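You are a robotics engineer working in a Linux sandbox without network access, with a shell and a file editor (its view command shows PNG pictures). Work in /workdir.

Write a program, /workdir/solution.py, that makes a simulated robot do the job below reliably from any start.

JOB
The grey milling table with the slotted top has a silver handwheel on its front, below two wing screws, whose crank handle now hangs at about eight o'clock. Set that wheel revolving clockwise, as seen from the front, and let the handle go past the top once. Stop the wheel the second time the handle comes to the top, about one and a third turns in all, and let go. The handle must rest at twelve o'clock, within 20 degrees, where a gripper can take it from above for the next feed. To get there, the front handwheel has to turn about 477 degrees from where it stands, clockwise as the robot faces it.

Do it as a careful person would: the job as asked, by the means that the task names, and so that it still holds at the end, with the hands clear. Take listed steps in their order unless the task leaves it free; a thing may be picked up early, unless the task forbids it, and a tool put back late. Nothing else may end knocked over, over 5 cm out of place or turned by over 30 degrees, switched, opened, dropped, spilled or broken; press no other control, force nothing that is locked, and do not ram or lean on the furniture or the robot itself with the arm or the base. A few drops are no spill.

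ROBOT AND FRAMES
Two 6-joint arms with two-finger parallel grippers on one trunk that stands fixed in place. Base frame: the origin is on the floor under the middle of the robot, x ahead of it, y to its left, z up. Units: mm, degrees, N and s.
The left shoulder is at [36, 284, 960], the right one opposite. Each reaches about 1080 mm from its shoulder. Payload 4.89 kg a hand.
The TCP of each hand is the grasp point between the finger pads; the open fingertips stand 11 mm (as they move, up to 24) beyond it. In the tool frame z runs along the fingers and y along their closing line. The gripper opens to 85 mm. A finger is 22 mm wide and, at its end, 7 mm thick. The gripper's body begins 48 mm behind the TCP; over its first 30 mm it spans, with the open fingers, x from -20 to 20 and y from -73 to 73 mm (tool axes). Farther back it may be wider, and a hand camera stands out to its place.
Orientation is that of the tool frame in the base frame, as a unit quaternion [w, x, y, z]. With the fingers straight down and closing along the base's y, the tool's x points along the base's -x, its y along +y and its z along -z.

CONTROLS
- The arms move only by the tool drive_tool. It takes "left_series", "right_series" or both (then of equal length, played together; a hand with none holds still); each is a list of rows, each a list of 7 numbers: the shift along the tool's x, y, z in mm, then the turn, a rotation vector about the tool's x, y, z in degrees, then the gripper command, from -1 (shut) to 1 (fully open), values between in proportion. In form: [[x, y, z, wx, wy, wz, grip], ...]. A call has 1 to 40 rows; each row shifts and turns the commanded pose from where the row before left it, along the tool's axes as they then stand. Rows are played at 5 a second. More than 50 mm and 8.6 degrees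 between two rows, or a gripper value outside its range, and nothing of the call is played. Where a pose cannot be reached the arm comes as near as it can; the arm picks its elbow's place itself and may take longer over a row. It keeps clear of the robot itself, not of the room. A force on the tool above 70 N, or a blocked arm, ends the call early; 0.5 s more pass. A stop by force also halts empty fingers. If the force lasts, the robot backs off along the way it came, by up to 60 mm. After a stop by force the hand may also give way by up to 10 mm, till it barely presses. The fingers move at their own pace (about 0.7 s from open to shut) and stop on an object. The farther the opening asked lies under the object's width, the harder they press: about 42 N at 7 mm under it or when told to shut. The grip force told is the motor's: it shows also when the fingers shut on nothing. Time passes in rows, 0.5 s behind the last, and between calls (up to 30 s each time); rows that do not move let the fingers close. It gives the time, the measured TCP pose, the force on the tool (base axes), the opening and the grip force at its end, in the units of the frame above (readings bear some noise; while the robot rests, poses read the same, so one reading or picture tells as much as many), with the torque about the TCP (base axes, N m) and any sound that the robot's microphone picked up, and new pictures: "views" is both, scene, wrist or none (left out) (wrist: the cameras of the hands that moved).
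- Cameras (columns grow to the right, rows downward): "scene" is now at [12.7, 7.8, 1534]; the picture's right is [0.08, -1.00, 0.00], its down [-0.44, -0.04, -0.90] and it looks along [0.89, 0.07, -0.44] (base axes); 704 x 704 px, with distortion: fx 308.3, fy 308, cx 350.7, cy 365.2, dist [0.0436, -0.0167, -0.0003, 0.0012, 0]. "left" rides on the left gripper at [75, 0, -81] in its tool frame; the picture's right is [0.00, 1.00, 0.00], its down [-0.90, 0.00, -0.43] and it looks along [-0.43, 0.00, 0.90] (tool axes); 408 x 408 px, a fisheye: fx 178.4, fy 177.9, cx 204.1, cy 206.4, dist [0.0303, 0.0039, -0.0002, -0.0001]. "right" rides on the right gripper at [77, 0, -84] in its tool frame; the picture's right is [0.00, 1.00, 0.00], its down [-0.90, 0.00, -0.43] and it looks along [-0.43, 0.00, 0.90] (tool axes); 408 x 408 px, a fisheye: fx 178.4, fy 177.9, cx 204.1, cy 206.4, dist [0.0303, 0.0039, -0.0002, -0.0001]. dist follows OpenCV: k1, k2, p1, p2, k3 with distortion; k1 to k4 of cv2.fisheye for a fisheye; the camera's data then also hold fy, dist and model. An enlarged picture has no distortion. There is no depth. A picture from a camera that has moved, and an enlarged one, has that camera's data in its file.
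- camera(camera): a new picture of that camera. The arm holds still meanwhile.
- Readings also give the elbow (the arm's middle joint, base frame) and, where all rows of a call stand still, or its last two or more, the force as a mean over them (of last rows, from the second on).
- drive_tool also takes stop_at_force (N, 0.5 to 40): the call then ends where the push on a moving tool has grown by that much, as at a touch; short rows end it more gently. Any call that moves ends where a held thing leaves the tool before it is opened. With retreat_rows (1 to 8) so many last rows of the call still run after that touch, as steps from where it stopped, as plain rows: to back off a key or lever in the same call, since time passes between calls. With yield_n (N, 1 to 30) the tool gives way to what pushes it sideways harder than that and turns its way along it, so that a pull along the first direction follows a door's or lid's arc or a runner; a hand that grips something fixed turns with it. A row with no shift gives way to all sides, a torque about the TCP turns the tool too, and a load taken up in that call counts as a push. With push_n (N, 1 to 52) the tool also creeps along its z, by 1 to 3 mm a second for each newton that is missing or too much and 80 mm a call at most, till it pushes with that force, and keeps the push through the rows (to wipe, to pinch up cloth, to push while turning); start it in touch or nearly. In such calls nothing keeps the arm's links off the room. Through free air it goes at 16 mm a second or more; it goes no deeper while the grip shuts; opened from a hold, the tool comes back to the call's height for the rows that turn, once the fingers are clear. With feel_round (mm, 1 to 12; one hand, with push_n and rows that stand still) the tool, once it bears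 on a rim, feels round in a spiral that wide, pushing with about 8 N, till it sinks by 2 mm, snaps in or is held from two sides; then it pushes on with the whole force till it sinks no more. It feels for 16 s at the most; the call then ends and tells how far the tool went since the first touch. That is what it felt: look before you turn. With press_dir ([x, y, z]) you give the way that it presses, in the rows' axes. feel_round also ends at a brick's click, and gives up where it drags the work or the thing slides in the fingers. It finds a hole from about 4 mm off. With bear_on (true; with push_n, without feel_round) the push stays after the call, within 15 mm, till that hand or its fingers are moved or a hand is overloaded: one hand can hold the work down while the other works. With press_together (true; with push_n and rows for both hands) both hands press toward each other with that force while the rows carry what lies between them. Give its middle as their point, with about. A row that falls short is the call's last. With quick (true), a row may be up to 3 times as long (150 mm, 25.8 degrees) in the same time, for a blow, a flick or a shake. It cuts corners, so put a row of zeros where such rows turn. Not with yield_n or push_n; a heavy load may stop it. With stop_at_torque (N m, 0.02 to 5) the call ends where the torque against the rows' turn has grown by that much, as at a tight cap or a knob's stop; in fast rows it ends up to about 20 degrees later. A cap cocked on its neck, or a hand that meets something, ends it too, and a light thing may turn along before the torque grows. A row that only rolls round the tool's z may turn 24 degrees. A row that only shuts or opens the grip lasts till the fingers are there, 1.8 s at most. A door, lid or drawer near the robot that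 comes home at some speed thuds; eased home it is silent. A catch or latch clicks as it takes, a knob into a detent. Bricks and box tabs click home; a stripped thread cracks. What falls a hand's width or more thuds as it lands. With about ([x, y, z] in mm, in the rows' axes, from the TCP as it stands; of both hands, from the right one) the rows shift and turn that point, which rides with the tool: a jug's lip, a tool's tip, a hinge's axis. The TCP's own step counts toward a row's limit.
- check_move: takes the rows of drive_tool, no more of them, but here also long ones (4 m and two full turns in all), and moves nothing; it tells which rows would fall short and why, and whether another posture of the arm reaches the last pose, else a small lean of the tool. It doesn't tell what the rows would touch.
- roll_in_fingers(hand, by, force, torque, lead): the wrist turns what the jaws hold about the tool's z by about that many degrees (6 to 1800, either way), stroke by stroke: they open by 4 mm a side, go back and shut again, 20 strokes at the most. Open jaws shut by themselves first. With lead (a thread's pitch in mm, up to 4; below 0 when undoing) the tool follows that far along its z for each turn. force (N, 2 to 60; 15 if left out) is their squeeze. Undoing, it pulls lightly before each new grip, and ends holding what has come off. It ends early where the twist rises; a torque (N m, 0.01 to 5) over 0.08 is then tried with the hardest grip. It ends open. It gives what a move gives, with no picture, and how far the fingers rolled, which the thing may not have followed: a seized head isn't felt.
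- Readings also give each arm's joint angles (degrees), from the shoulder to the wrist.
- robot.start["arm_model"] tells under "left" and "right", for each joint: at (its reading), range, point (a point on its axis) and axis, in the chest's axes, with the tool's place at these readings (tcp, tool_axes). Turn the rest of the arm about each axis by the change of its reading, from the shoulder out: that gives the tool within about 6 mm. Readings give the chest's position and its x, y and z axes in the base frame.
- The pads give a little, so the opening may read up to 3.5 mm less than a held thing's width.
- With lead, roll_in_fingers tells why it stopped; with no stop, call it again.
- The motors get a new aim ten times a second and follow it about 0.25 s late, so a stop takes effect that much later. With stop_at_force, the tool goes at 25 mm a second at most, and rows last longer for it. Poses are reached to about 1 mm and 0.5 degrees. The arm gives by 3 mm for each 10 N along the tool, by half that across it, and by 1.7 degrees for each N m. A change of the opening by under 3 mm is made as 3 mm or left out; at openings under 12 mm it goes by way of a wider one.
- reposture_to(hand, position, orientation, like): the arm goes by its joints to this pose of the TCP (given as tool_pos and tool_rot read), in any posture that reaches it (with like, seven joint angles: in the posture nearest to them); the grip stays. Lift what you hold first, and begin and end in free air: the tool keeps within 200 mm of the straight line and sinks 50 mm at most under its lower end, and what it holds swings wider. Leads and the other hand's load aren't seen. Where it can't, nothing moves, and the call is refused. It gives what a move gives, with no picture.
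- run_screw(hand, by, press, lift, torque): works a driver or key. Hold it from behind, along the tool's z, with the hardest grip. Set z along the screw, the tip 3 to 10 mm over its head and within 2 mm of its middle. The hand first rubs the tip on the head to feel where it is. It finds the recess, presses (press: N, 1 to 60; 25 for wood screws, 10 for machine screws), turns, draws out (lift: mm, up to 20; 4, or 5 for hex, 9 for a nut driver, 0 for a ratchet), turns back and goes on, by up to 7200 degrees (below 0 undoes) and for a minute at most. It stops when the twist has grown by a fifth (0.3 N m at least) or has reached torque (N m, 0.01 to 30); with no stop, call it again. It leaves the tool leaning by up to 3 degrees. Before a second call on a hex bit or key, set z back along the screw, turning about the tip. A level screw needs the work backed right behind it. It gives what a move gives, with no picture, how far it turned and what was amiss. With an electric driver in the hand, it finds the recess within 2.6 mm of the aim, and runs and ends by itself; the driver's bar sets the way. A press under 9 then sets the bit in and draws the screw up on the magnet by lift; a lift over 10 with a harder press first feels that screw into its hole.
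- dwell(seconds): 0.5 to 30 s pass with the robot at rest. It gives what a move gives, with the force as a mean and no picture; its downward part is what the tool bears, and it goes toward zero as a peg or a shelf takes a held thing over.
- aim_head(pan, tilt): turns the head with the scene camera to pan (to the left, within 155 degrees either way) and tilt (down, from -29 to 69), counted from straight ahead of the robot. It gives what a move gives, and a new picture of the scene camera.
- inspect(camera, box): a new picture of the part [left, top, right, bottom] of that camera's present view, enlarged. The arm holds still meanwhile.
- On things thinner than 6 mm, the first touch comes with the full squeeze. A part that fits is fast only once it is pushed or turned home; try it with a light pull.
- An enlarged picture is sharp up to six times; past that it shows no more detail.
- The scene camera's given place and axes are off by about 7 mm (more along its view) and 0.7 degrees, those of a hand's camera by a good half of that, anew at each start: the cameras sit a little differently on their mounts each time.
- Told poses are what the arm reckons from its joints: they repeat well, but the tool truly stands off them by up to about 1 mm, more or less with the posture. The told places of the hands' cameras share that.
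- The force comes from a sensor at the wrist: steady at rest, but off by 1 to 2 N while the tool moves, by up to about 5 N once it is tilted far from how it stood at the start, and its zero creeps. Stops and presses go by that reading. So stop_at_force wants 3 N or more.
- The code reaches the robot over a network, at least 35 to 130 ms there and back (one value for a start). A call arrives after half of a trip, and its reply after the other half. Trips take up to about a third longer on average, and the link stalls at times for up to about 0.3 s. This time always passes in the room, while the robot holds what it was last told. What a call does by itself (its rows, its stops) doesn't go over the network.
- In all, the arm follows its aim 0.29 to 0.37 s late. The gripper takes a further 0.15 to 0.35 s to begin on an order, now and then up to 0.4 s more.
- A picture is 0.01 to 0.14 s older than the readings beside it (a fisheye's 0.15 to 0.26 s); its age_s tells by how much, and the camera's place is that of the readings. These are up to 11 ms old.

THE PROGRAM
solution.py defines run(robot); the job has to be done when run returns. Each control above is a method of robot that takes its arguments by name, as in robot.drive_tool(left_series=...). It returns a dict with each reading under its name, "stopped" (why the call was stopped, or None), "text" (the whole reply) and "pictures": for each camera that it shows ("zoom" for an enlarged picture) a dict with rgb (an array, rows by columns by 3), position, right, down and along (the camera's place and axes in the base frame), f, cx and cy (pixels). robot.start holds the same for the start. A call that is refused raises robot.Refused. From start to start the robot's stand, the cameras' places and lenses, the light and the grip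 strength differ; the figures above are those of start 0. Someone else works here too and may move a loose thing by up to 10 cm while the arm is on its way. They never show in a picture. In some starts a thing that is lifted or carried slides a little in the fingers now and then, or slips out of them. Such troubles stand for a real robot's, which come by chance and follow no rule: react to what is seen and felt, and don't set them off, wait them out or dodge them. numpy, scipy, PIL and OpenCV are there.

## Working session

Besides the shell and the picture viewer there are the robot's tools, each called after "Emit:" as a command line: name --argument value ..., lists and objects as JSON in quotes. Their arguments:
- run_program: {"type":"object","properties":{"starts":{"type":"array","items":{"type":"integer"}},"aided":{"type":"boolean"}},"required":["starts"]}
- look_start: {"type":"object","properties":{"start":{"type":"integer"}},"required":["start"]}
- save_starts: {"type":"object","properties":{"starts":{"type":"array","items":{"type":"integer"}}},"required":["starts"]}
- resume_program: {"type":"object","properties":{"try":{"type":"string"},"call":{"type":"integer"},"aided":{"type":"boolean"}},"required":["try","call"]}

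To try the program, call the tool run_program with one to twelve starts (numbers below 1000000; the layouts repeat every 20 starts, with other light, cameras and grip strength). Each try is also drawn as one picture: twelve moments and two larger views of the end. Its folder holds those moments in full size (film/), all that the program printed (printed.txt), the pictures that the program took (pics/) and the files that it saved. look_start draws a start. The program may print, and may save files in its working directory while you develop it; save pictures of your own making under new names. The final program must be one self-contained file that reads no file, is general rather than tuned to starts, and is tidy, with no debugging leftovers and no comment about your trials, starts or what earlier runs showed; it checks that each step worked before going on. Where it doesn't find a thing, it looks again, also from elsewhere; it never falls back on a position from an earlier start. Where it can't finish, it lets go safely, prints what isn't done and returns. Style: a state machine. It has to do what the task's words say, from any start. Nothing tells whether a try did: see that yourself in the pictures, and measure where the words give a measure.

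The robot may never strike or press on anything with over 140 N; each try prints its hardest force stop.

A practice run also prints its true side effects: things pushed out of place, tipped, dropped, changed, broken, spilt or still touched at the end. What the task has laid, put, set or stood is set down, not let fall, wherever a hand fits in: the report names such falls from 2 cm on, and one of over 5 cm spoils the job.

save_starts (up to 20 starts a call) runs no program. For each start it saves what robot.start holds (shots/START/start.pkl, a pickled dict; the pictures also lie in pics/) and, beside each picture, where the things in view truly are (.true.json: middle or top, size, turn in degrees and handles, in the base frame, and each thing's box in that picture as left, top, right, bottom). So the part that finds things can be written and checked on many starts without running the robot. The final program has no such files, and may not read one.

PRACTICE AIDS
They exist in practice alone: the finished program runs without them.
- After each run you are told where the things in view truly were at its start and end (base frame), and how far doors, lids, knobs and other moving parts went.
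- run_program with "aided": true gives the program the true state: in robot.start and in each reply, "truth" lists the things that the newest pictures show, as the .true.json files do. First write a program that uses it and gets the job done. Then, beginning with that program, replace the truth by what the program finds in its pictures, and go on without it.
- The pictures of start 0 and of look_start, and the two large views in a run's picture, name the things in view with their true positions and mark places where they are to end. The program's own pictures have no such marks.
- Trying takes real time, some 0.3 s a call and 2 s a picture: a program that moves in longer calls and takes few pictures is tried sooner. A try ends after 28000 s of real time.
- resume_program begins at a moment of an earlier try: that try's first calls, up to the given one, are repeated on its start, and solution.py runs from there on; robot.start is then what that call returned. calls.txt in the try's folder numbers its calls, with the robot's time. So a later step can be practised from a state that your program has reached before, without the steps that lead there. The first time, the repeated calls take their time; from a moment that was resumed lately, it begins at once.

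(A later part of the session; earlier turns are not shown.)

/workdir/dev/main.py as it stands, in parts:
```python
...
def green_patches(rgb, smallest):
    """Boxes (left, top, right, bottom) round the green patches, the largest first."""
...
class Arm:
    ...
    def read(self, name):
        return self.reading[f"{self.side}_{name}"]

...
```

```bash
cd /workdir && cat dev/main.py
```

```text
"""Crank the milling table's front handwheel clockwise until its handle is on top the second time.

The head camera finds the wheel by its green bearing block, a hand camera measures it by fitting
an edge model, and the hand takes the free-spinning handle and carries it round its circle.

Units are mm, degrees and N. The wheel's frame has its origin in the middle of the rim's face,
x along the shaft into the machine, y to the left and z up. The handle's angle counts clockwise
from twelve o'clock as seen from the front, and goes on counting past a full turn.
"""
from dataclasses import dataclass
from enum import Enum, auto

import cv2
import numpy as np
from scipy.ndimage import map_coordinates
from scipy.optimize import minimize
from scipy.spatial.transform import Rotation

# The job
ASKED_TURN = 477.0
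ANGLE_TOLERANCE = 8.0

# The shape of the wheel, its handle and its bearing block
WHEEL_RINGS = [(0.0, 36.2), (0.0, 32.2), (6.0, 28.8), (6.0, 38.2), (5.6, 10.8)]  # (x, radius)
CRANK_RADIUS = 32.5
HANDLE_END_RINGS = [(-64.3, 3.2), (-63.1, 6.6)]
HANDLE_PROFILE = [(-58.0, 7.6), (-36.0, 7.9), (-22.0, 7.5), (-14.0, 6.6), (-4.0, 5.0)]
HANDLE_GAPS = (12.0, 19.0)
BLOCK_WIDTH = 107.0
BLOCK_MIDDLE = np.array([52.0, 0.0, 2.0])
BLOCK_EDGES = [
    ((61.2, -50.0, 20.0), (61.2, -25.0, 20.0)), ((61.2, 25.0, 20.0), (61.2, 50.0, 20.0)),
    ((45.2, -50.0, 17.6), (45.2, -30.0, 17.6)), ((45.2, 30.0, 17.6), (45.2, 50.0, 17.6)),
    ((47.0, -53.8, -13.0), (47.0, -53.8, 13.0)), ((47.0, 53.8, -13.0), (47.0, 53.8, 13.0)),
    ((48.0, -53.5, 18.8), (60.0, -53.5, 18.8)), ((48.0, 53.5, 18.8), (60.0, 53.5, 18.8)),
]

# Looking
HEAD_AIMS = [(0, 35), (-30, 35), (30, 35), (0, 55), (-60, 35), (60, 35), (0, 15)]  # (pan, tilt)
FIRST_LOOK = (0, 30, 0)  # the hand camera's (azimuth, elevation, roll) toward the wheel
LOOK_SETS = [
    [(25, 30, 35), (-15, 42, -35), (0, 16, 0)],
    [(30, 22, 20), (-20, 30, -25), (5, 40, 0)],
]
FIRST_DISTANCE = 300.0
LOOK_DISTANCE = 235.0
MIN_WHEEL_MATCH = 0.35
MIN_HANDLE_MATCH = 0.27
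MIN_HANDLE_LEAD = 0.08

# Moving
PARK = np.array([480.0, 380.0, 1160.0])  # for the left hand; mirrored for the right one
GRASP_LEAN = 25.0  # the fingers lean toward the wheel, so the hand's body stays clear of it
GRASP_X = -45.0  # the handle's thickest part
GRASP_DEPTH = 8.0  # the handle lies this far beyond the TCP, so the tips clear the bench
STANDOFF = 80.0
OPEN, AJAR, SHUT = 1.0, 0.2, -1.0
TOUCH_FORCE = 10.0
CRANK_FORCE = 25.0
ARM_STIFFNESS = 4.0  # N per mm, through the held handle
ROW_ARC = 8.0
STROKE_ARC = 160.0
MAX_SETBACKS = 6


class Setback(Exception):
    """A step did not work."""


def turn_about(axis, degrees):
    return Rotation.from_euler(axis, degrees, degrees=True).as_matrix()


def wrap(degrees):
    return (degrees + 180.0) % 360.0 - 180.0


def spoke(angle):
    """The direction from the hub to the handle, in the wheel's frame."""
    a = np.radians(angle)
    return np.array([0.0, -np.sin(a), np.cos(a)])


def fingers_down(lean=0.0, yaw=0.0):
    return turn_about("z", yaw) @ turn_about("y", -lean) @ np.diag([-1.0, 1.0, -1.0])


@dataclass
class Wheel:
    centre: np.ndarray
    yaw: float

    @property
    def axes(self):
        return turn_about("z", self.yaw)

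    def place(self, points):
        return self.centre + np.asarray(points) @ self.axes.T


# ---------------------------------------------------------------- edge model
# An outline is a pair of arrays: points on edges, and the edges' directions there.

def ring(x, radius, count, middle=np.zeros(3)):
    a = np.linspace(0.0, 2 * np.pi, count, endpoint=False)
    points = np.column_stack([np.full(count, x), radius * np.cos(a), radius * np.sin(a)])
    return points + middle, np.column_stack([np.zeros(count), -np.sin(a), np.cos(a)])


def line(start, end):
    step = np.subtract(end, start)
    length = np.linalg.norm(step)
    points = np.linspace(start, end, int(length / 3) + 1)
    return points, np.tile(step / length, (len(points), 1))


def join(outlines):
    return tuple(np.vstack(part) for part in zip(*outlines))


RINGS = join([ring(x, radius, int(1.5 * radius)) for x, radius in WHEEL_RINGS])
RINGS_AND_BLOCK = join([RINGS] + [line(*ends) for ends in BLOCK_EDGES])


def handle_outline(angle, eye):
    """The handle's end rings and its two flanks as seen from eye, all in the wheel's frame."""
    foot = CRANK_RADIUS * spoke(angle)
    parts = [ring(x, radius, 14, foot) for x, radius in HANDLE_END_RINGS]
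    stations, radii = np.transpose(HANDLE_PROFILE)
    x = np.linspace(stations[0], stations[-1], 20)
    radius = np.interp(x, stations, radii)
    _, dy, dz = eye - foot
    grazing = np.arccos(np.minimum(radius / np.hypot(dy, dz), 1.0))
    for side in (-1, 1):
        a = np.arctan2(dz, dy) + side * grazing
        flank = foot + np.column_stack([x, radius * np.cos(a), radius * np.sin(a)])
        along = np.gradient(flank, axis=0)
        parts.append((flank, along / np.linalg.norm(along, axis=1, keepdims=True)))
    return join(parts)


# ---------------------------------------------------------------- pictures

def camera_axes(picture):
    return np.column_stack([picture["right"], picture["down"], picture["along"]])


def edge_field(rgb, sigma, floor):
    """Per pixel, the edge's doubled direction as a vector: of length near 1 on a clear edge."""
    image = cv2.GaussianBlur(np.log(rgb.astype(np.float32) + 12.0), (0, 0), sigma)
    gx = cv2.Sobel(image, cv2.CV_32F, 1, 0) * sigma / 8
    gy = cv2.Sobel(image, cv2.CV_32F, 0, 1) * sigma / 8
    xx, yy, xy = (gx * gx).mean(2), (gy * gy).mean(2), (gx * gy).mean(2)
    strength = xx + yy + floor ** 2
    return (yy - xx) / strength, -2 * xy / strength


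def green_patches(rgb, smallest):
    """Boxes (left, top, right, bottom) round the green patches, the largest first."""
    red, green, blue = cv2.split(cv2.GaussianBlur(rgb.astype(np.float32), (0, 0), 0.7))
    mask = ((green - np.maximum(red, blue)) > 0.12 * green + 2).astype(np.uint8)
    mask = cv2.morphologyEx(mask, cv2.MORPH_CLOSE, np.ones((3, 21), np.uint8))
    stats = cv2.connectedComponentsWithStats(mask)[2][1:]
    stats = sorted((s for s in stats if s[4] >= smallest), key=lambda s: -s[4])
    return [np.array([x, y, x + w, y + h], float) for x, y, w, h, _ in stats]


class View:
    """An enlarged picture, ready for fitting a wheel that is expected near a given point."""

    def __init__(self, picture, near):
        self.eye = np.asarray(picture["position"], float)
        self.axes = camera_axes(picture)
        self.focal = picture["f"]
        self.middle = np.array([picture["cx"], picture["cy"]])
        self.distance = np.linalg.norm(near - self.eye)
        pixels_per_mm = self.focal / self.distance
        self.coarse = edge_field(picture["rgb"], max(0.9 * pixels_per_mm, 1.2), 0.03)
        self.fine = edge_field(picture["rgb"], max(0.45 * pixels_per_mm, 0.9), 0.05)

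    def project(self, points):
        local = (points - self.eye) @ self.axes
        return self.middle + self.focal * local[..., :2] / local[..., 2:]

    def match(self, wheel, outline, field, shifts=np.zeros(3)):
        """How well the picture's edges follow the outline (-1 to 1), for each shift of it."""
        points = wheel.place(outline[0])
        run = self.project(points + outline[1] @ wheel.axes.T) - self.project(points)
        doubled = 2 * np.arctan2(run[:, 1], run[:, 0])
        pixels = self.project(points + shifts[..., None, :])
        cos, sin = (map_coordinates(f, [pixels[..., 1], pixels[..., 0]], order=1) for f in field)
        return (cos * np.cos(doubled) + sin * np.sin(doubled)).mean(-1)

    def sight_axes(self, point):
        """Two directions across the line of sight to the point, and the one along it."""
        along = (point - self.eye) / np.linalg.norm(point - self.eye)
        across = np.cross(self.axes[:, 1], along)
        across /= np.linalg.norm(across)
        return np.array([across, np.cross(along, across), along])

    def fit_wheel(self, guess, across, along):
        """The wheel within so many mm of the guess across and along the view, and its match.

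        The rings alone give the place roughly; with the block, every yaw is then tried there.
        """
        sight = self.sight_axes(guess.centre)
        rough, _ = self.scan(guess, sight, RINGS, across, 1.5, along)
        trials = [self.scan(Wheel(rough.centre, guess.yaw + turn), sight, RINGS_AND_BLOCK,
                            5.0, 1.0, 0.05 * self.distance)
                  for turn in np.arange(-20.0, 20.1, 2.0)]
        fits = []
        for wheel, _ in sorted(trials, key=lambda trial: -trial[1])[:3]:
            for field in (self.coarse, self.fine):
                wheel = self.settle(wheel, sight, RINGS_AND_BLOCK, field)
            fits.append((wheel, self.match(wheel, RINGS_AND_BLOCK, self.fine)))
        return max(fits, key=lambda fit: fit[1])

    def scan(self, wheel, sight, outline, across, step, along):
        """The best place on a grid round the wheel, and its match."""
        sideways = np.linspace(-across, across, 2 * round(across / step) + 1)
        depths = np.linspace(-along, along, 2 * round(along / (0.025 * self.distance)) + 1)
        grid = np.stack(np.meshgrid(depths, sideways, sideways, indexing="ij")[::-1], -1) @ sight
        scores = np.array([self.match(wheel, outline, self.coarse, layer) for layer in grid])
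        best = np.unravel_index(scores.argmax(), scores.shape)
        return Wheel(wheel.centre + grid[best], wheel.yaw), scores[best]

    def settle(self, wheel, sight, outline, field):
        """The nearest place and yaw at which the outline matches best."""
        def moved(q):
            return Wheel(wheel.centre + q[:3] @ sight, wheel.yaw + q[3])

        simplex = np.vstack([np.zeros(4), np.diag([0.6, 0.6, 0.01 * self.distance, 1.0])])
        best = minimize(lambda q: -self.match(moved(q), outline, field), simplex[0],
                        method="Nelder-Mead",
                        options={"initial_simplex": simplex, "xatol": 0.05, "fatol": 1e-4})
        return moved(best.x)

    def handle_matches(self, wheel, angles):
        eye = (self.eye - wheel.centre) @ wheel.axes
        outlines = [handle_outline(angle, eye) for angle in angles]
        return np.mean([[self.match(wheel, outline, field) for outline in outlines]
                        for field in (self.coarse, self.fine)], axis=0)


def wheel_at_block(picture):
    """The wheel in front of the green block in an enlarged head picture, or None."""
    patches = green_patches(picture["rgb"], 400)
    if not patches:
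        return None
    left, top, right, bottom = patches[0]
    ray = np.array([(left + right) / 2 - picture["cx"], (top + bottom) / 2 - picture["cy"],
                    picture["f"]])
    block = picture["position"] + camera_axes(picture) @ ray * BLOCK_WIDTH / (right - left)
    guess = Wheel(block - BLOCK_MIDDLE, 0.0)
    view = View(picture, guess.centre)
    wheel, match = view.fit_wheel(guess, 30.0, 0.15 * view.distance)
    return wheel if match >= MIN_WHEEL_MATCH else None


def merge_sightings(sightings):
    """The wheel from (view, wheel) pairs, the camera's offset, and how far the views disagree.

    The camera sits a little off its told place. That offset turns with the camera while the
    wheel stays put, so views in different orientations tell the two apart.
    """
    rows = [np.hstack([np.eye(3), view.axes]) for view, _ in sightings]
    seen = np.concatenate([wheel.centre for _, wheel in sightings])
    offset_prior = np.hstack([np.zeros((3, 3)), np.diag([0.15, 0.15, 0.08])])
    solution = np.linalg.lstsq(np.vstack(rows + [offset_prior]),
                               np.concatenate([seen, np.zeros(3)]), rcond=None)[0]
    disagreement = np.abs(np.vstack(rows) @ solution - seen).max()
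    yaw = np.median([wheel.yaw for _, wheel in sightings])
    return Wheel(solution[:3], yaw), solution[3:], disagreement


def handle_angle(sightings):
    """The angle at which the handle shows in all the views, or None where that is unclear."""
    angles = np.arange(-180.0, 180.0, 1.0)
    scores = np.mean([view.handle_matches(wheel, angles) for view, wheel in sightings], axis=0)
    best = scores.argmax()
    rival = scores[np.abs(wrap(angles - angles[best])) > 12].max()
    clear = scores[best] >= MIN_HANDLE_MATCH and scores[best] - rival >= MIN_HANDLE_LEAD
    return angles[best] if clear else None


# ---------------------------------------------------------------- arm

class Arm:
    """One arm with its hand camera, driven in the base frame."""

    def __init__(self, robot, side):
        self.robot, self.side = robot, side
        self.reading = robot.start
        self.grip = OPEN
        self.lens = robot.start["pictures"][side]
        self.camera_place = (self.lens["position"] - self.position) @ self.axes
        self.camera_turn = self.axes.T @ camera_axes(self.lens)

    def read(self, name):
        return self.reading[f"{self.side}_{name}"]

    @property
    def position(self):
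        return np.array(self.read("tool_pos"), float)

    @property
    def axes(self):
        return Rotation.from_quat(np.roll(self.read("tool_rot"), -1)).as_matrix()

    @property
    def force(self):
        """The mean force over the last call's closing rest, else its last force."""
        mean = self.reading.get(f"{self.side}_mean force")
        return np.array(self.read("contact_force") if mean is None else mean, float)

    def play(self, steps, rest=0, **options):
        """Play steps (shift and turn in tool axes), then rows at rest; tells why it stopped."""
        rows = [[*map(float, step), self.grip] for step in [*steps, *np.zeros((rest, 6))]]
        self.reading = self.robot.drive_tool(
            **{f"{self.side}_series": rows}, views="none", **options)
        return self.reading["stopped"]

    def set_grip(self, grip):
        self.grip = grip
        self.play([], rest=1)

    def move(self, position, axes, pace=30.0, **options):
        """Go straight to a pose at so many mm a row, and see that the hand got there."""
        shift, start = position - self.position, self.axes
        turn = Rotation.from_matrix(start.T @ axes).as_rotvec(degrees=True)
        count = int(max(np.linalg.norm(shift) / pace, np.linalg.norm(turn) / 7.0)) + 1
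        steps = []
        for i in range(count):
            now = start @ Rotation.from_rotvec(turn * i / count, degrees=True).as_matrix()
            steps.append(np.concatenate([shift @ now, turn]) / count)
        stopped = self.play(steps, rest=2, **options)
        if stopped or np.linalg.norm(position - self.position) > 6.0:
            raise Setback(f"the {self.side} hand fell short of its place ({stopped})")

    def park(self):
        self.grip = OPEN
        self.move(PARK * [1, 1 if self.side == "left" else -1, 1], fingers_down())

    def face(self, wheel, look, distance):
        """Point the hand camera at the wheel, from the given side and distance."""
        azimuth, elevation, roll = look
        if self.side == "left":
            azimuth, roll = -azimuth, -roll
        level = np.array([[0.0, 0.0, 1.0], [1.0, 0.0, 0.0], [0.0, 1.0, 0.0]])
        camera = (turn_about("z", wheel.yaw + azimuth) @ turn_about("y", elevation)
                  @ level @ turn_about("z", roll))
        axes = camera @ self.camera_turn.T
        eye = wheel.place([-15.0, 0.0, 0.0]) - distance * camera[:, 2]
        self.grip = OPEN
        self.move(eye - axes @ self.camera_place, axes)

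    def view(self, point, radius):
        """An enlarged picture from the hand camera of what lies within a radius of the point."""
        x, y, z = ((point - self.position) @ self.axes - self.camera_place) @ self.camera_turn
        lens = self.lens
        middle = np.array([lens["cx"], lens["cy"]]) + lens["f"] * np.arctan2([x, y], z)
        half = lens["f"] * np.arctan2(radius, z)
        return View(enlarge(self.robot, self.side, lens, middle, half), point)


def enlarge(robot, camera, picture, middle, half):
    """A new, enlarged picture of a square of the camera's view."""
    size = np.array(picture["rgb"].shape[1::-1])
    middle = np.clip(middle, half, size - half)
    box = [int(round(edge)) for edge in (*(middle - half), *(middle + half))]
    return robot.inspect(camera=camera, box=box)["pictures"]["zoom"]


# ---------------------------------------------------------------- state machine

class State(Enum):
    FIND = auto()
    MEASURE = auto()
    GRASP = auto()
    CRANK = auto()
    RELEASE = auto()
    RECOVER = auto()
    FINISH = auto()
    END = auto()


class Job:
    """Each state is a method that checks its own outcome and names the next state."""

    def __init__(self, robot):
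        self.robot = robot
        self.arms = {side: Arm(robot, side) for side in ("left", "right")}
        self.arm = self.arms["right"]
        self.wheel = None
        self.camera_offset = np.zeros(3)
        self.first_angle = self.angle = self.goal = None
        self.at_handle = False  # the fingers are at or round the handle
        self.hub = None  # the middle of the TCP's circle while it holds the handle
        self.aim = None  # the TCP's commanded place while it holds the handle
        self.free_force = np.zeros(3)
        self.setbacks = self.grasps = 0
        self.done = False

    def run(self):
        states = {State.FIND: self.find, State.MEASURE: self.measure, State.GRASP: self.grasp,
                  State.CRANK: self.crank, State.RELEASE: self.release,
                  State.RECOVER: self.recover, State.FINISH: self.finish}
        state = State.FIND
        while state is not State.END:
            try:
                state = states[state]()
            except (Setback, self.robot.Refused) as trouble:
                print(f"{state.name}: {trouble}")
                self.setbacks += 1
                state = State.RECOVER if self.setbacks <= MAX_SETBACKS else State.FINISH

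    def find(self):
        """Clear the head's view and look round for the wheel on its green block."""
        for arm in self.arms.values():
            arm.park()
        first = self.setbacks % len(HEAD_AIMS)
        for pan, tilt in HEAD_AIMS[first:] + HEAD_AIMS[:first]:
            scene = self.robot.aim_head(pan=pan, tilt=tilt)["pictures"]["scene"]
            for box in green_patches(scene["rgb"], 30)[:4]:
                middle, half = (box[:2] + box[2:]) / 2, max(58.0, box[2] - box[0])
                wheel = wheel_at_block(enlarge(self.robot, "scene", scene, middle, half))
                if wheel is not None:
                    self.arm = self.arms["left" if wheel.centre[1] > 0 else "right"]
                    self.arm.face(wheel, FIRST_LOOK, FIRST_DISTANCE)
                    _, self.wheel = self.sight(wheel, across=45.0, along=75.0)
                    return State.MEASURE
        raise Setback("the handwheel is not in sight")

    def sight(self, guess, across=20.0, along=30.0):
        view = self.arm.view(guess.place([-15.0, 0.0, 0.0]), 60.0 + across)
        wheel, match = view.fit_wheel(guess, across, along)
        if match < MIN_WHEEL_MATCH:
            raise Setback("the hand camera does not see the wheel where it was")
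        return view, wheel

    def measure(self):
        """Measure the wheel and its handle from three sides; finish if the handle is home."""
        sightings = []
        for look in LOOK_SETS[self.setbacks % len(LOOK_SETS)]:
            self.arm.face(self.wheel, look, LOOK_DISTANCE)
            sightings.append(self.sight(self.wheel))
        wheel, offset, disagreement = merge_sightings(sightings)
        if disagreement > 4.0:
            raise Setback("the views of the wheel disagree")
        seen = handle_angle(sightings)
        if seen is None:
            raise Setback("the handle does not show clearly")
        self.wheel, self.camera_offset = wheel, offset
        if self.goal is None:
            self.set_goal(seen)
        self.angle += wrap(seen - self.angle)
        self.done = abs(self.goal - self.angle) <= ANGLE_TOLERANCE
        return State.FINISH if self.done else State.GRASP

    def set_goal(self, angle):
        """Aim at the top that the asked turn leads to, leaning a little toward that turn."""
        self.first_angle = self.angle = angle
        beyond_top = wrap(angle + ASKED_TURN)
        self.goal = angle + ASKED_TURN - beyond_top + np.clip(beyond_top / 2, -4.0, 4.0)

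    def grasp(self):
        """Come down on the handle from above and shut the fingers on its sides."""
        if self.grasps > MAX_SETBACKS:
            return State.FINISH
        self.grasps += 1
        arm, wheel = self.arm, self.wheel
        axes = fingers_down(GRASP_LEAN, wheel.yaw)
        handle = wheel.place([GRASP_X, 0.0, 0.0] + CRANK_RADIUS * spoke(self.angle))
        target = handle - GRASP_DEPTH * axes[:, 2]
        arm.move(target - STANDOFF * axes[:, 2], axes, pace=20.0)
        view, seen = self.sight(wheel)
        if np.linalg.norm(seen.centre - view.axes @ self.camera_offset - wheel.centre) > 8.0:
            raise Setback("the wheel is no longer where it was measured")
        arm.set_grip(AJAR)
        self.at_handle = True
        arm.move(target, axes, pace=5.0, stop_at_force=TOUCH_FORCE)
        self.free_force, self.aim = arm.force, arm.position
        arm.set_grip(SHUT)
        self.check_hold()
        self.hub = arm.position - CRANK_RADIUS * wheel.axes @ spoke(self.angle)
        return State.CRANK

    def check_hold(self):
        if not HANDLE_GAPS[0] <= self.arm.read("finger_gap") <= HANDLE_GAPS[1]:
            raise Setback("the handle is not between the fingers")

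    def crank(self):
        """Carry the handle one stroke along its circle, and centre the circle by feel."""
        arm, wheel_axes = self.arm, self.wheel.axes
        remaining = self.goal - self.angle
        arc = remaining / np.ceil(abs(remaining) / STROKE_ARC)
        angles = self.angle + np.linspace(0.0, arc, int(abs(arc) / ROW_ARC) + 2)[1:]
        path = [self.aim] + [self.hub + CRANK_RADIUS * wheel_axes @ spoke(a) for a in angles]
        shifts = np.diff(path, axis=0) @ fingers_down(GRASP_LEAN, self.wheel.yaw)
        stopped = arm.play(np.hstack([shifts, np.zeros_like(shifts)]), rest=2,
                           stop_at_force=CRANK_FORCE)
        _, y, z = (arm.position - self.hub) @ wheel_axes
        halfway = self.angle + arc / 2
        self.angle = halfway + wrap(np.degrees(np.arctan2(-y, z)) - halfway)
        self.aim = path[-1]
        self.check_hold()
        if stopped or abs(angles[-1] - self.angle) > 10.0:
            raise Setback(f"the wheel did not follow the whole stroke ({stopped})")
        if np.isclose(angles[-1], self.goal):
            return State.RELEASE
        outward = wheel_axes @ spoke(self.angle)
        pull = (arm.force - self.free_force) @ outward
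        self.hub = self.hub + outward * np.clip(pull / ARM_STIFFNESS, -3.0, 3.0)
        return State.CRANK

    def release(self):
        self.let_go()
        return State.MEASURE

    def let_go(self):
        """Open the fingers, see that they did, and draw them off the handle."""
        if not self.at_handle:
            return
        arm = self.arm
        arm.set_grip(AJAR)
        if arm.read("finger_gap") < 2 * HANDLE_GAPS[1]:
            arm.set_grip(OPEN)
        if arm.read("finger_gap") < 2 * HANDLE_GAPS[1]:
            raise Setback("the fingers do not open")
        arm.move(arm.position - STANDOFF * arm.axes[:, 2], arm.axes, pace=12.0)
        self.at_handle = False

    def recover(self):
        """Let go and start again from the search; the turn made so far stays counted."""
        self.let_go()
        return State.FIND

    def finish(self):
        try:
            self.let_go()
            self.arm.park()
        except (Setback, self.robot.Refused) as trouble:
            print(f"The hand is not back at its parking place: {trouble}")
        if self.done:
            print(f"Done: the wheel turned {self.angle - self.first_angle:.0f} degrees clockwise; "
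                  f"its handle rests {wrap(self.angle):+.0f} degrees from twelve o'clock.")
        elif self.goal is None:
            print("Not done: the handwheel could not be found and measured, and was not turned.")
        else:
            print(f"Not done: the handle was not seen at its goal; "
                  f"about {self.goal - self.angle:.0f} degrees clockwise remain.")
        return State.END


def run(robot):
    Job(robot).run()
```

```bash
cd /workdir && cat dev/green.py dev/test_vis.py dev/stats.py dev/tail.py; ls runs shots | head -80
```

```text
import sys,glob,pickle,json;sys.path.insert(0,'dev')
import numpy as np, cv2, main as S
out=[]
for d0 in sorted(glob.glob('shots/*')):
    d=pickle.load(open(d0+'/start.pkl','rb'));t=json.load(open(d0+'/pics/000_scene.true.json'))
    w=[x for x in t['things'] if x['name']=='front handwheel' and 'box' in x]
    if not w: print(d0,'hidden');continue
    b=w[0]['box'];c=np.array([b[0]+b[2],b[1]+b[3]-18])/2;rgb=d['pictures']['scene']['rgb']
    P=S.green_patches(rgb,30);rank=[i for i,p in enumerate(P) if np.linalg.norm((p[:2]+p[2:])/2-c)<18]
    r,g,bl=cv2.split(cv2.GaussianBlur(rgb.astype(np.float32),(0,0),0.7));G=(g-np.maximum(r,bl)-2)/(g+1e-3)
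    x,y=c.astype(int);blk=np.sort(G[y-12:y+12,x-22:x+22].ravel())[-60]
    out.append((blk,np.percentile(G,99),len(P),rank[0] if rank else 99,rgb.mean()))
    if not rank or rank[0]>0: print(d0,rank,P[:3])
o=np.array(out);print(len(o),'min',o.min(0).round(2),'max',o.max(0).round(2))
import sys,glob,pickle,json,time;sys.path.insert(0,'.')
import numpy as np, solution as S
np.set_printoptions(precision=1,suppress=True,linewidth=200)
rng=np.random.default_rng(0)
print('green rank in start pictures')
L=[]
for s in range(20):
    d=pickle.load(open(f'shots/{s}/start.pkl','rb'));t=json.load(open(f'shots/{s}/pics/000_scene.true.json'))
    b=[x for x in t['things'] if x['name']=='front handwheel'][0]['box'];c=np.array([b[0]+b[2],b[1]+b[3]-18])/2
    P=S.green_patches(d['pictures']['scene']['rgb'],30)
    L.append(([i for i,p in enumerate(P) if np.linalg.norm((p[:2]+p[2:])/2-c)<15],len(P)))
print(L)
for f in sorted(glob.glob('runs/00[56]_start*/out.pkl')):
    o=pickle.load(open(f,'rb'));rim=o['c']+[-10,0,0];t0=time.time()
    w=S.wheel_at_block(o['zoom']);v=S.View(o['zoom'],w.centre)
    print(f[9:16],'scene',w.centre-rim,round(w.yaw,1),round(v.match(w,S.RINGS_AND_BLOCK,v.fine),2),round(time.time()-t0,1),'s')
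    for V in (o['views'][:3],o['views'][3:]):
        si=[];ms=[]
        for v in V:
            g=S.Wheel(rim+rng.uniform(-4,4,3),rng.uniform(-5,5));vw=S.View(v['pic'],g.centre)
            w,m=vw.fit_wheel(g,15,22);si.append((vw,w));ms.append(round(float(m),2))
        w,off,dis=S.merge_sightings(si)
        A=np.arange(-180,180.);sc=np.mean([a.handle_matches(b,A) for a,b in si],0);b=sc.argmax()
        print('   err',w.centre-rim,'yaw',np.array([x.yaw for _,x in si]),'off',off,'dis %.1f'%dis,ms,'ang err %.1f'%S.wrap(A[b]-V[0]['angle']),'sc %.2f rival %.2f'%(sc[b],sc[np.abs(S.wrap(A-A[b]))>12].max()))
import sys,re,glob,numpy as np
for f in sorted(glob.glob(sys.argv[1]+'/log.txt')):
    t=open(f).read()
    F=[np.linalg.norm(np.array(m.split(),float)) for m in re.findall(r'F \[([^\]]*)\]',t)]
    M=[float(m) for m in re.findall(r'match ([\d.]+)',t)]
    print(f.split('/')[1],'maxF %.1f'%max(F),'min match %.2f'%min(M),re.findall(r'== measure.*?array\((\[.*?\])',t))


np.set_printoptions(precision=1,suppress=True,linewidth=200)
_LOG=open('log.txt','w')
def _p(*a): print(*a,file=_LOG,flush=True)
_play=Arm.play
def _lp(self,steps,rest=0,**o):
    s=_play(self,steps,rest,**o)
    _p('play',self.side,len(steps),self.reading['clock'],self.position,'F',self.force,'gap',self.read('finger_gap'),s)
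    return s
Arm.play=_lp
_fit=View.fit_wheel
def _lf(self,*a):
    w,m=_fit(self,*a);_p('  fit',w.centre,'yaw %.1f match %.2f'%(w.yaw,m));return w,m
View.fit_wheel=_lf
def _wrap(name):
    f=getattr(Job,name)
    def g(self):
        n=f(self);_p('==',name,'->',n.name,self.wheel,'off',self.camera_offset,'angle',self.angle,'goal',self.goal,'hub',self.hub);return n
    setattr(Job,name,g)
for _n in ('find','measure','grasp','crank','release','recover'): _wrap(_n)
runs:
002_start0
003_start0
004_start0
005_start21
005_start22
006_start23
006_start24
006_start25
006_start26
006_start27
006_start28
006_start29
006_start30
007_start28
008_start0
008_start1
008_start2
008_start3
008_start4
008_start5
008_start6
008_start7
008_start8

shots:
0
1
10
100
101
102
103
104
105
106
107
108
109
11
110
111
112
113
114
115
116
117
118
119
12
120
121
122
123
124
125
126
127
128
129
13
130
131
132
133
134
135
136
137
138
139
14
15
16
17
18
19
2
3
```

```bash
cd /workdir && python3 - <<'EOF'
p='dev/main.py'
s=open(p).read()
def rep(a,b):
    global s
    assert s.count(a)==1,(a,s.count(a))
    s=s.replace(a,b)
rep("""    red, green, blue = cv2.split(cv2.GaussianBlur(rgb.astype(np.float32), (0, 0), 0.7))
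    mask = ((green - np.maximum(red, blue)) > 0.12 * green + 2).astype(np.uint8)
""","""    red, green, blue = cv2.split(cv2.GaussianBlur(rgb.astype(np.float32), (0, 0), 0.7) + 8.0)
    mask = ((green > 1.25 * red) & (green > 1.05 * blue)).astype(np.uint8)
""")
rep("""            for box in green_patches(scene["rgb"], 30)[:4]:
""","""            boxes = [b for b in green_patches(scene["rgb"], 30) if b[2] - b[0] <= MAX_BLOCK_PIXELS]
            for box in boxes[:4]:
""")
rep("""FIRST_DISTANCE = 300.0
""","""MAX_BLOCK_PIXELS = 120
FIRST_DISTANCE = 300.0
""")
rep("""MAX_SETBACKS = 6
""","""
# Giving up
MAX_GRASPS = 7
MAX_SETBACKS = 6
""")
rep("if self.grasps > MAX_SETBACKS:","if self.grasps >= MAX_GRASPS:")
open(p,'w').write(s)
EOF
cp dev/main.py solution.py; awk 'length>100' solution.py; python3 dev/green.py; python3 dev/test_vis.py
```

```text
60 min [ 1.200e-01 -8.000e-02  1.000e+00  0.000e+00  8.985e+01] max [2.7000e-01 4.0000e-02 3.0000e+00 0.0000e+00 1.5276e+02]
green rank in start pictures
[([0], 1), ([0], 1), ([0], 2), ([0], 1), ([0], 1), ([0], 1), ([0], 1), ([0], 1), ([0], 1), ([0], 2), ([0], 1), ([0], 2), ([0], 1), ([0], 1), ([0], 1), ([0], 1), ([0], 3), ([0], 1), ([0], 1), ([0], 1)]
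start21 scene [ 3.3 -2.4  4.9] -0.2 0.57 1.1 s
   err [3.2 1.1 0.3] yaw [0.4 0.1 0.5] off [-1.   1.3  1.5] dis 0.9 [0.6, 0.62, 0.62] ang err -0.3 sc 0.52 rival 0.14
   err [ 2.6 -0.1  0.8] yaw [ 0.6 -0.   0.5] off [-1.   0.8  2.3] dis 0.4 [0.59, 0.56, 0.54] ang err 0.4 sc 0.42 rival 0.22
start22 scene [-7.6  6.  -8.1] 0.6 0.57 1.0 s
   err [ 1.  -1.6 -0.6] yaw [ 0.1 -0.2  0.3] off [ 0.9  3.2 -1. ] dis 0.7 [0.61, 0.62, 0.63] ang err -0.3 sc 0.49 rival 0.15
   err [ 0.3  1.6 -0.3] yaw [ 0.5 -0.2  0.3] off [-2.2  2.7 -0.6] dis 0.7 [0.6, 0.59, 0.6] ang err -0.8 sc 0.50 rival 0.20
start23 scene [ 4.7  7.6 -3. ] -0.1 0.57 1.1 s
   err [1.1 1.1 1.1] yaw [-0.  -0.6  0.2] off [-1.5 -0.5  8. ] dis 1.1 [0.58, 0.61, 0.63] ang err -0.3 sc 0.49 rival 0.15
   err [0.7 0.8 0.5] yaw [ 0.2 -0.2 -0.2] off [-2.  -0.1  7.6] dis 0.2 [0.6, 0.62, 0.6] ang err -0.5 sc 0.65 rival 0.16
start24 scene [13.5  8.8 -1.7] 0.8 0.56 1.0 s
   err [ 0.  -0.4  0. ] yaw [0.  0.1 0.1] off [1.1 2.2 1.1] dis 1.0 [0.58, 0.59, 0.61] ang err -0.3 sc 0.49 rival 0.15
   err [-0.1  0.7  0.6] yaw [ 0.4  0.2 -0.3] off [-0.4  1.7  1.3] dis 0.2 [0.57, 0.57, 0.56] ang err 0.1 sc 0.54 rival 0.21
start25 scene [  1.  -11.  -15.5] -1.2 0.58 1.0 s
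   err [-0.3  1.2  0.2] yaw [ 0.7 -0.1  0.1] off [-1.5 -2.  -6.4] dis 0.6 [0.58, 0.63, 0.61] ang err 0.7 sc 0.55 rival 0.14
   err [0.4 0.5 0.3] yaw [0.  0.1 0.6] off [-1.1 -2.3 -7.2] dis 0.6 [0.54, 0.61, 0.5] ang err -0.2 sc 0.42 rival 0.20
start26 scene [13.7  1.9 -6. ] -0.8 0.57 0.9 s
   err [ 0.6  1.5 -1.2] yaw [-0.2 -0.1 -0.1] off [-0.2  0.1  5.2] dis 0.6 [0.58, 0.58, 0.57] ang err 0.7 sc 0.48 rival 0.15
   err [ 0.9 -0.3 -0.9] yaw [ 0.2 -0.1  0. ] off [ 0.9 -0.6  5. ] dis 0.4 [0.52, 0.56, 0.51] ang err -0.1 sc 0.39 rival 0.23
start27 scene [ 4.2 -4.7 -6.8] -0.7 0.58 1.0 s
   err [-1.  -0.1 -0.9] yaw [0.1 0.4 0.3] off [ 2.3  0.2 10.8] dis 0.7 [0.57, 0.58, 0.59] ang err -0.3 sc 0.47 rival 0.14
   err [ 0.4  0.2 -0.7] yaw [0.6 0.1 0.3] off [ 1.9 -1.4  9.4] dis 0.5 [0.5, 0.56, 0.49] ang err -0.6 sc 0.54 rival 0.23
start28 scene [18.  -0.6  2.2] -0.6 0.56 1.1 s
   err [ 0.6  1.3 -0.3] yaw [ 0.1 -0.4  0.3] off [-2.  -2.7 13.1] dis 0.9 [0.6, 0.63, 0.65] ang err -0.3 sc 0.49 rival 0.17
   err [-1.1  0.7 -1.5] yaw [ 0.5 -0.   0.2] off [-1.9 -1.2 13.6] dis 0.2 [0.55, 0.62, 0.52] ang err -0.5 sc 0.55 rival 0.23
start29 scene [12.   1.9  0.1] -0.4 0.57 0.8 s
   err [-1.3  0.4 -2.1] yaw [-0.3 -0.2  0. ] off [-1.8  3.8 -6.1] dis 1.0 [0.6, 0.6, 0.62] ang err -0.3 sc 0.52 rival 0.14
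   err [-0.1  0.7  0. ] yaw [ 0.1 -0.2 -0.5] off [-2.4  1.6 -6.3] dis 0.5 [0.53, 0.58, 0.52] ang err -0.3 sc 0.56 rival 0.20
start30 scene [15.1 -0.9  3.3] 0.2 0.58 0.9 s
   err [-0.2  0.9 -0.4] yaw [0.5 0.3 0.2] off [ 3.1  2.  -0.3] dis 0.3 [0.6, 0.61, 0.62] ang err 0.7 sc 0.54 rival 0.14
   err [ 0.5  1.5 -0.2] yaw [0.3 0.  0.5] off [ 2.7  1.4 -0.9] dis 0.3 [0.55, 0.6, 0.52] ang err 0.4 sc 0.47 rival 0.20
```

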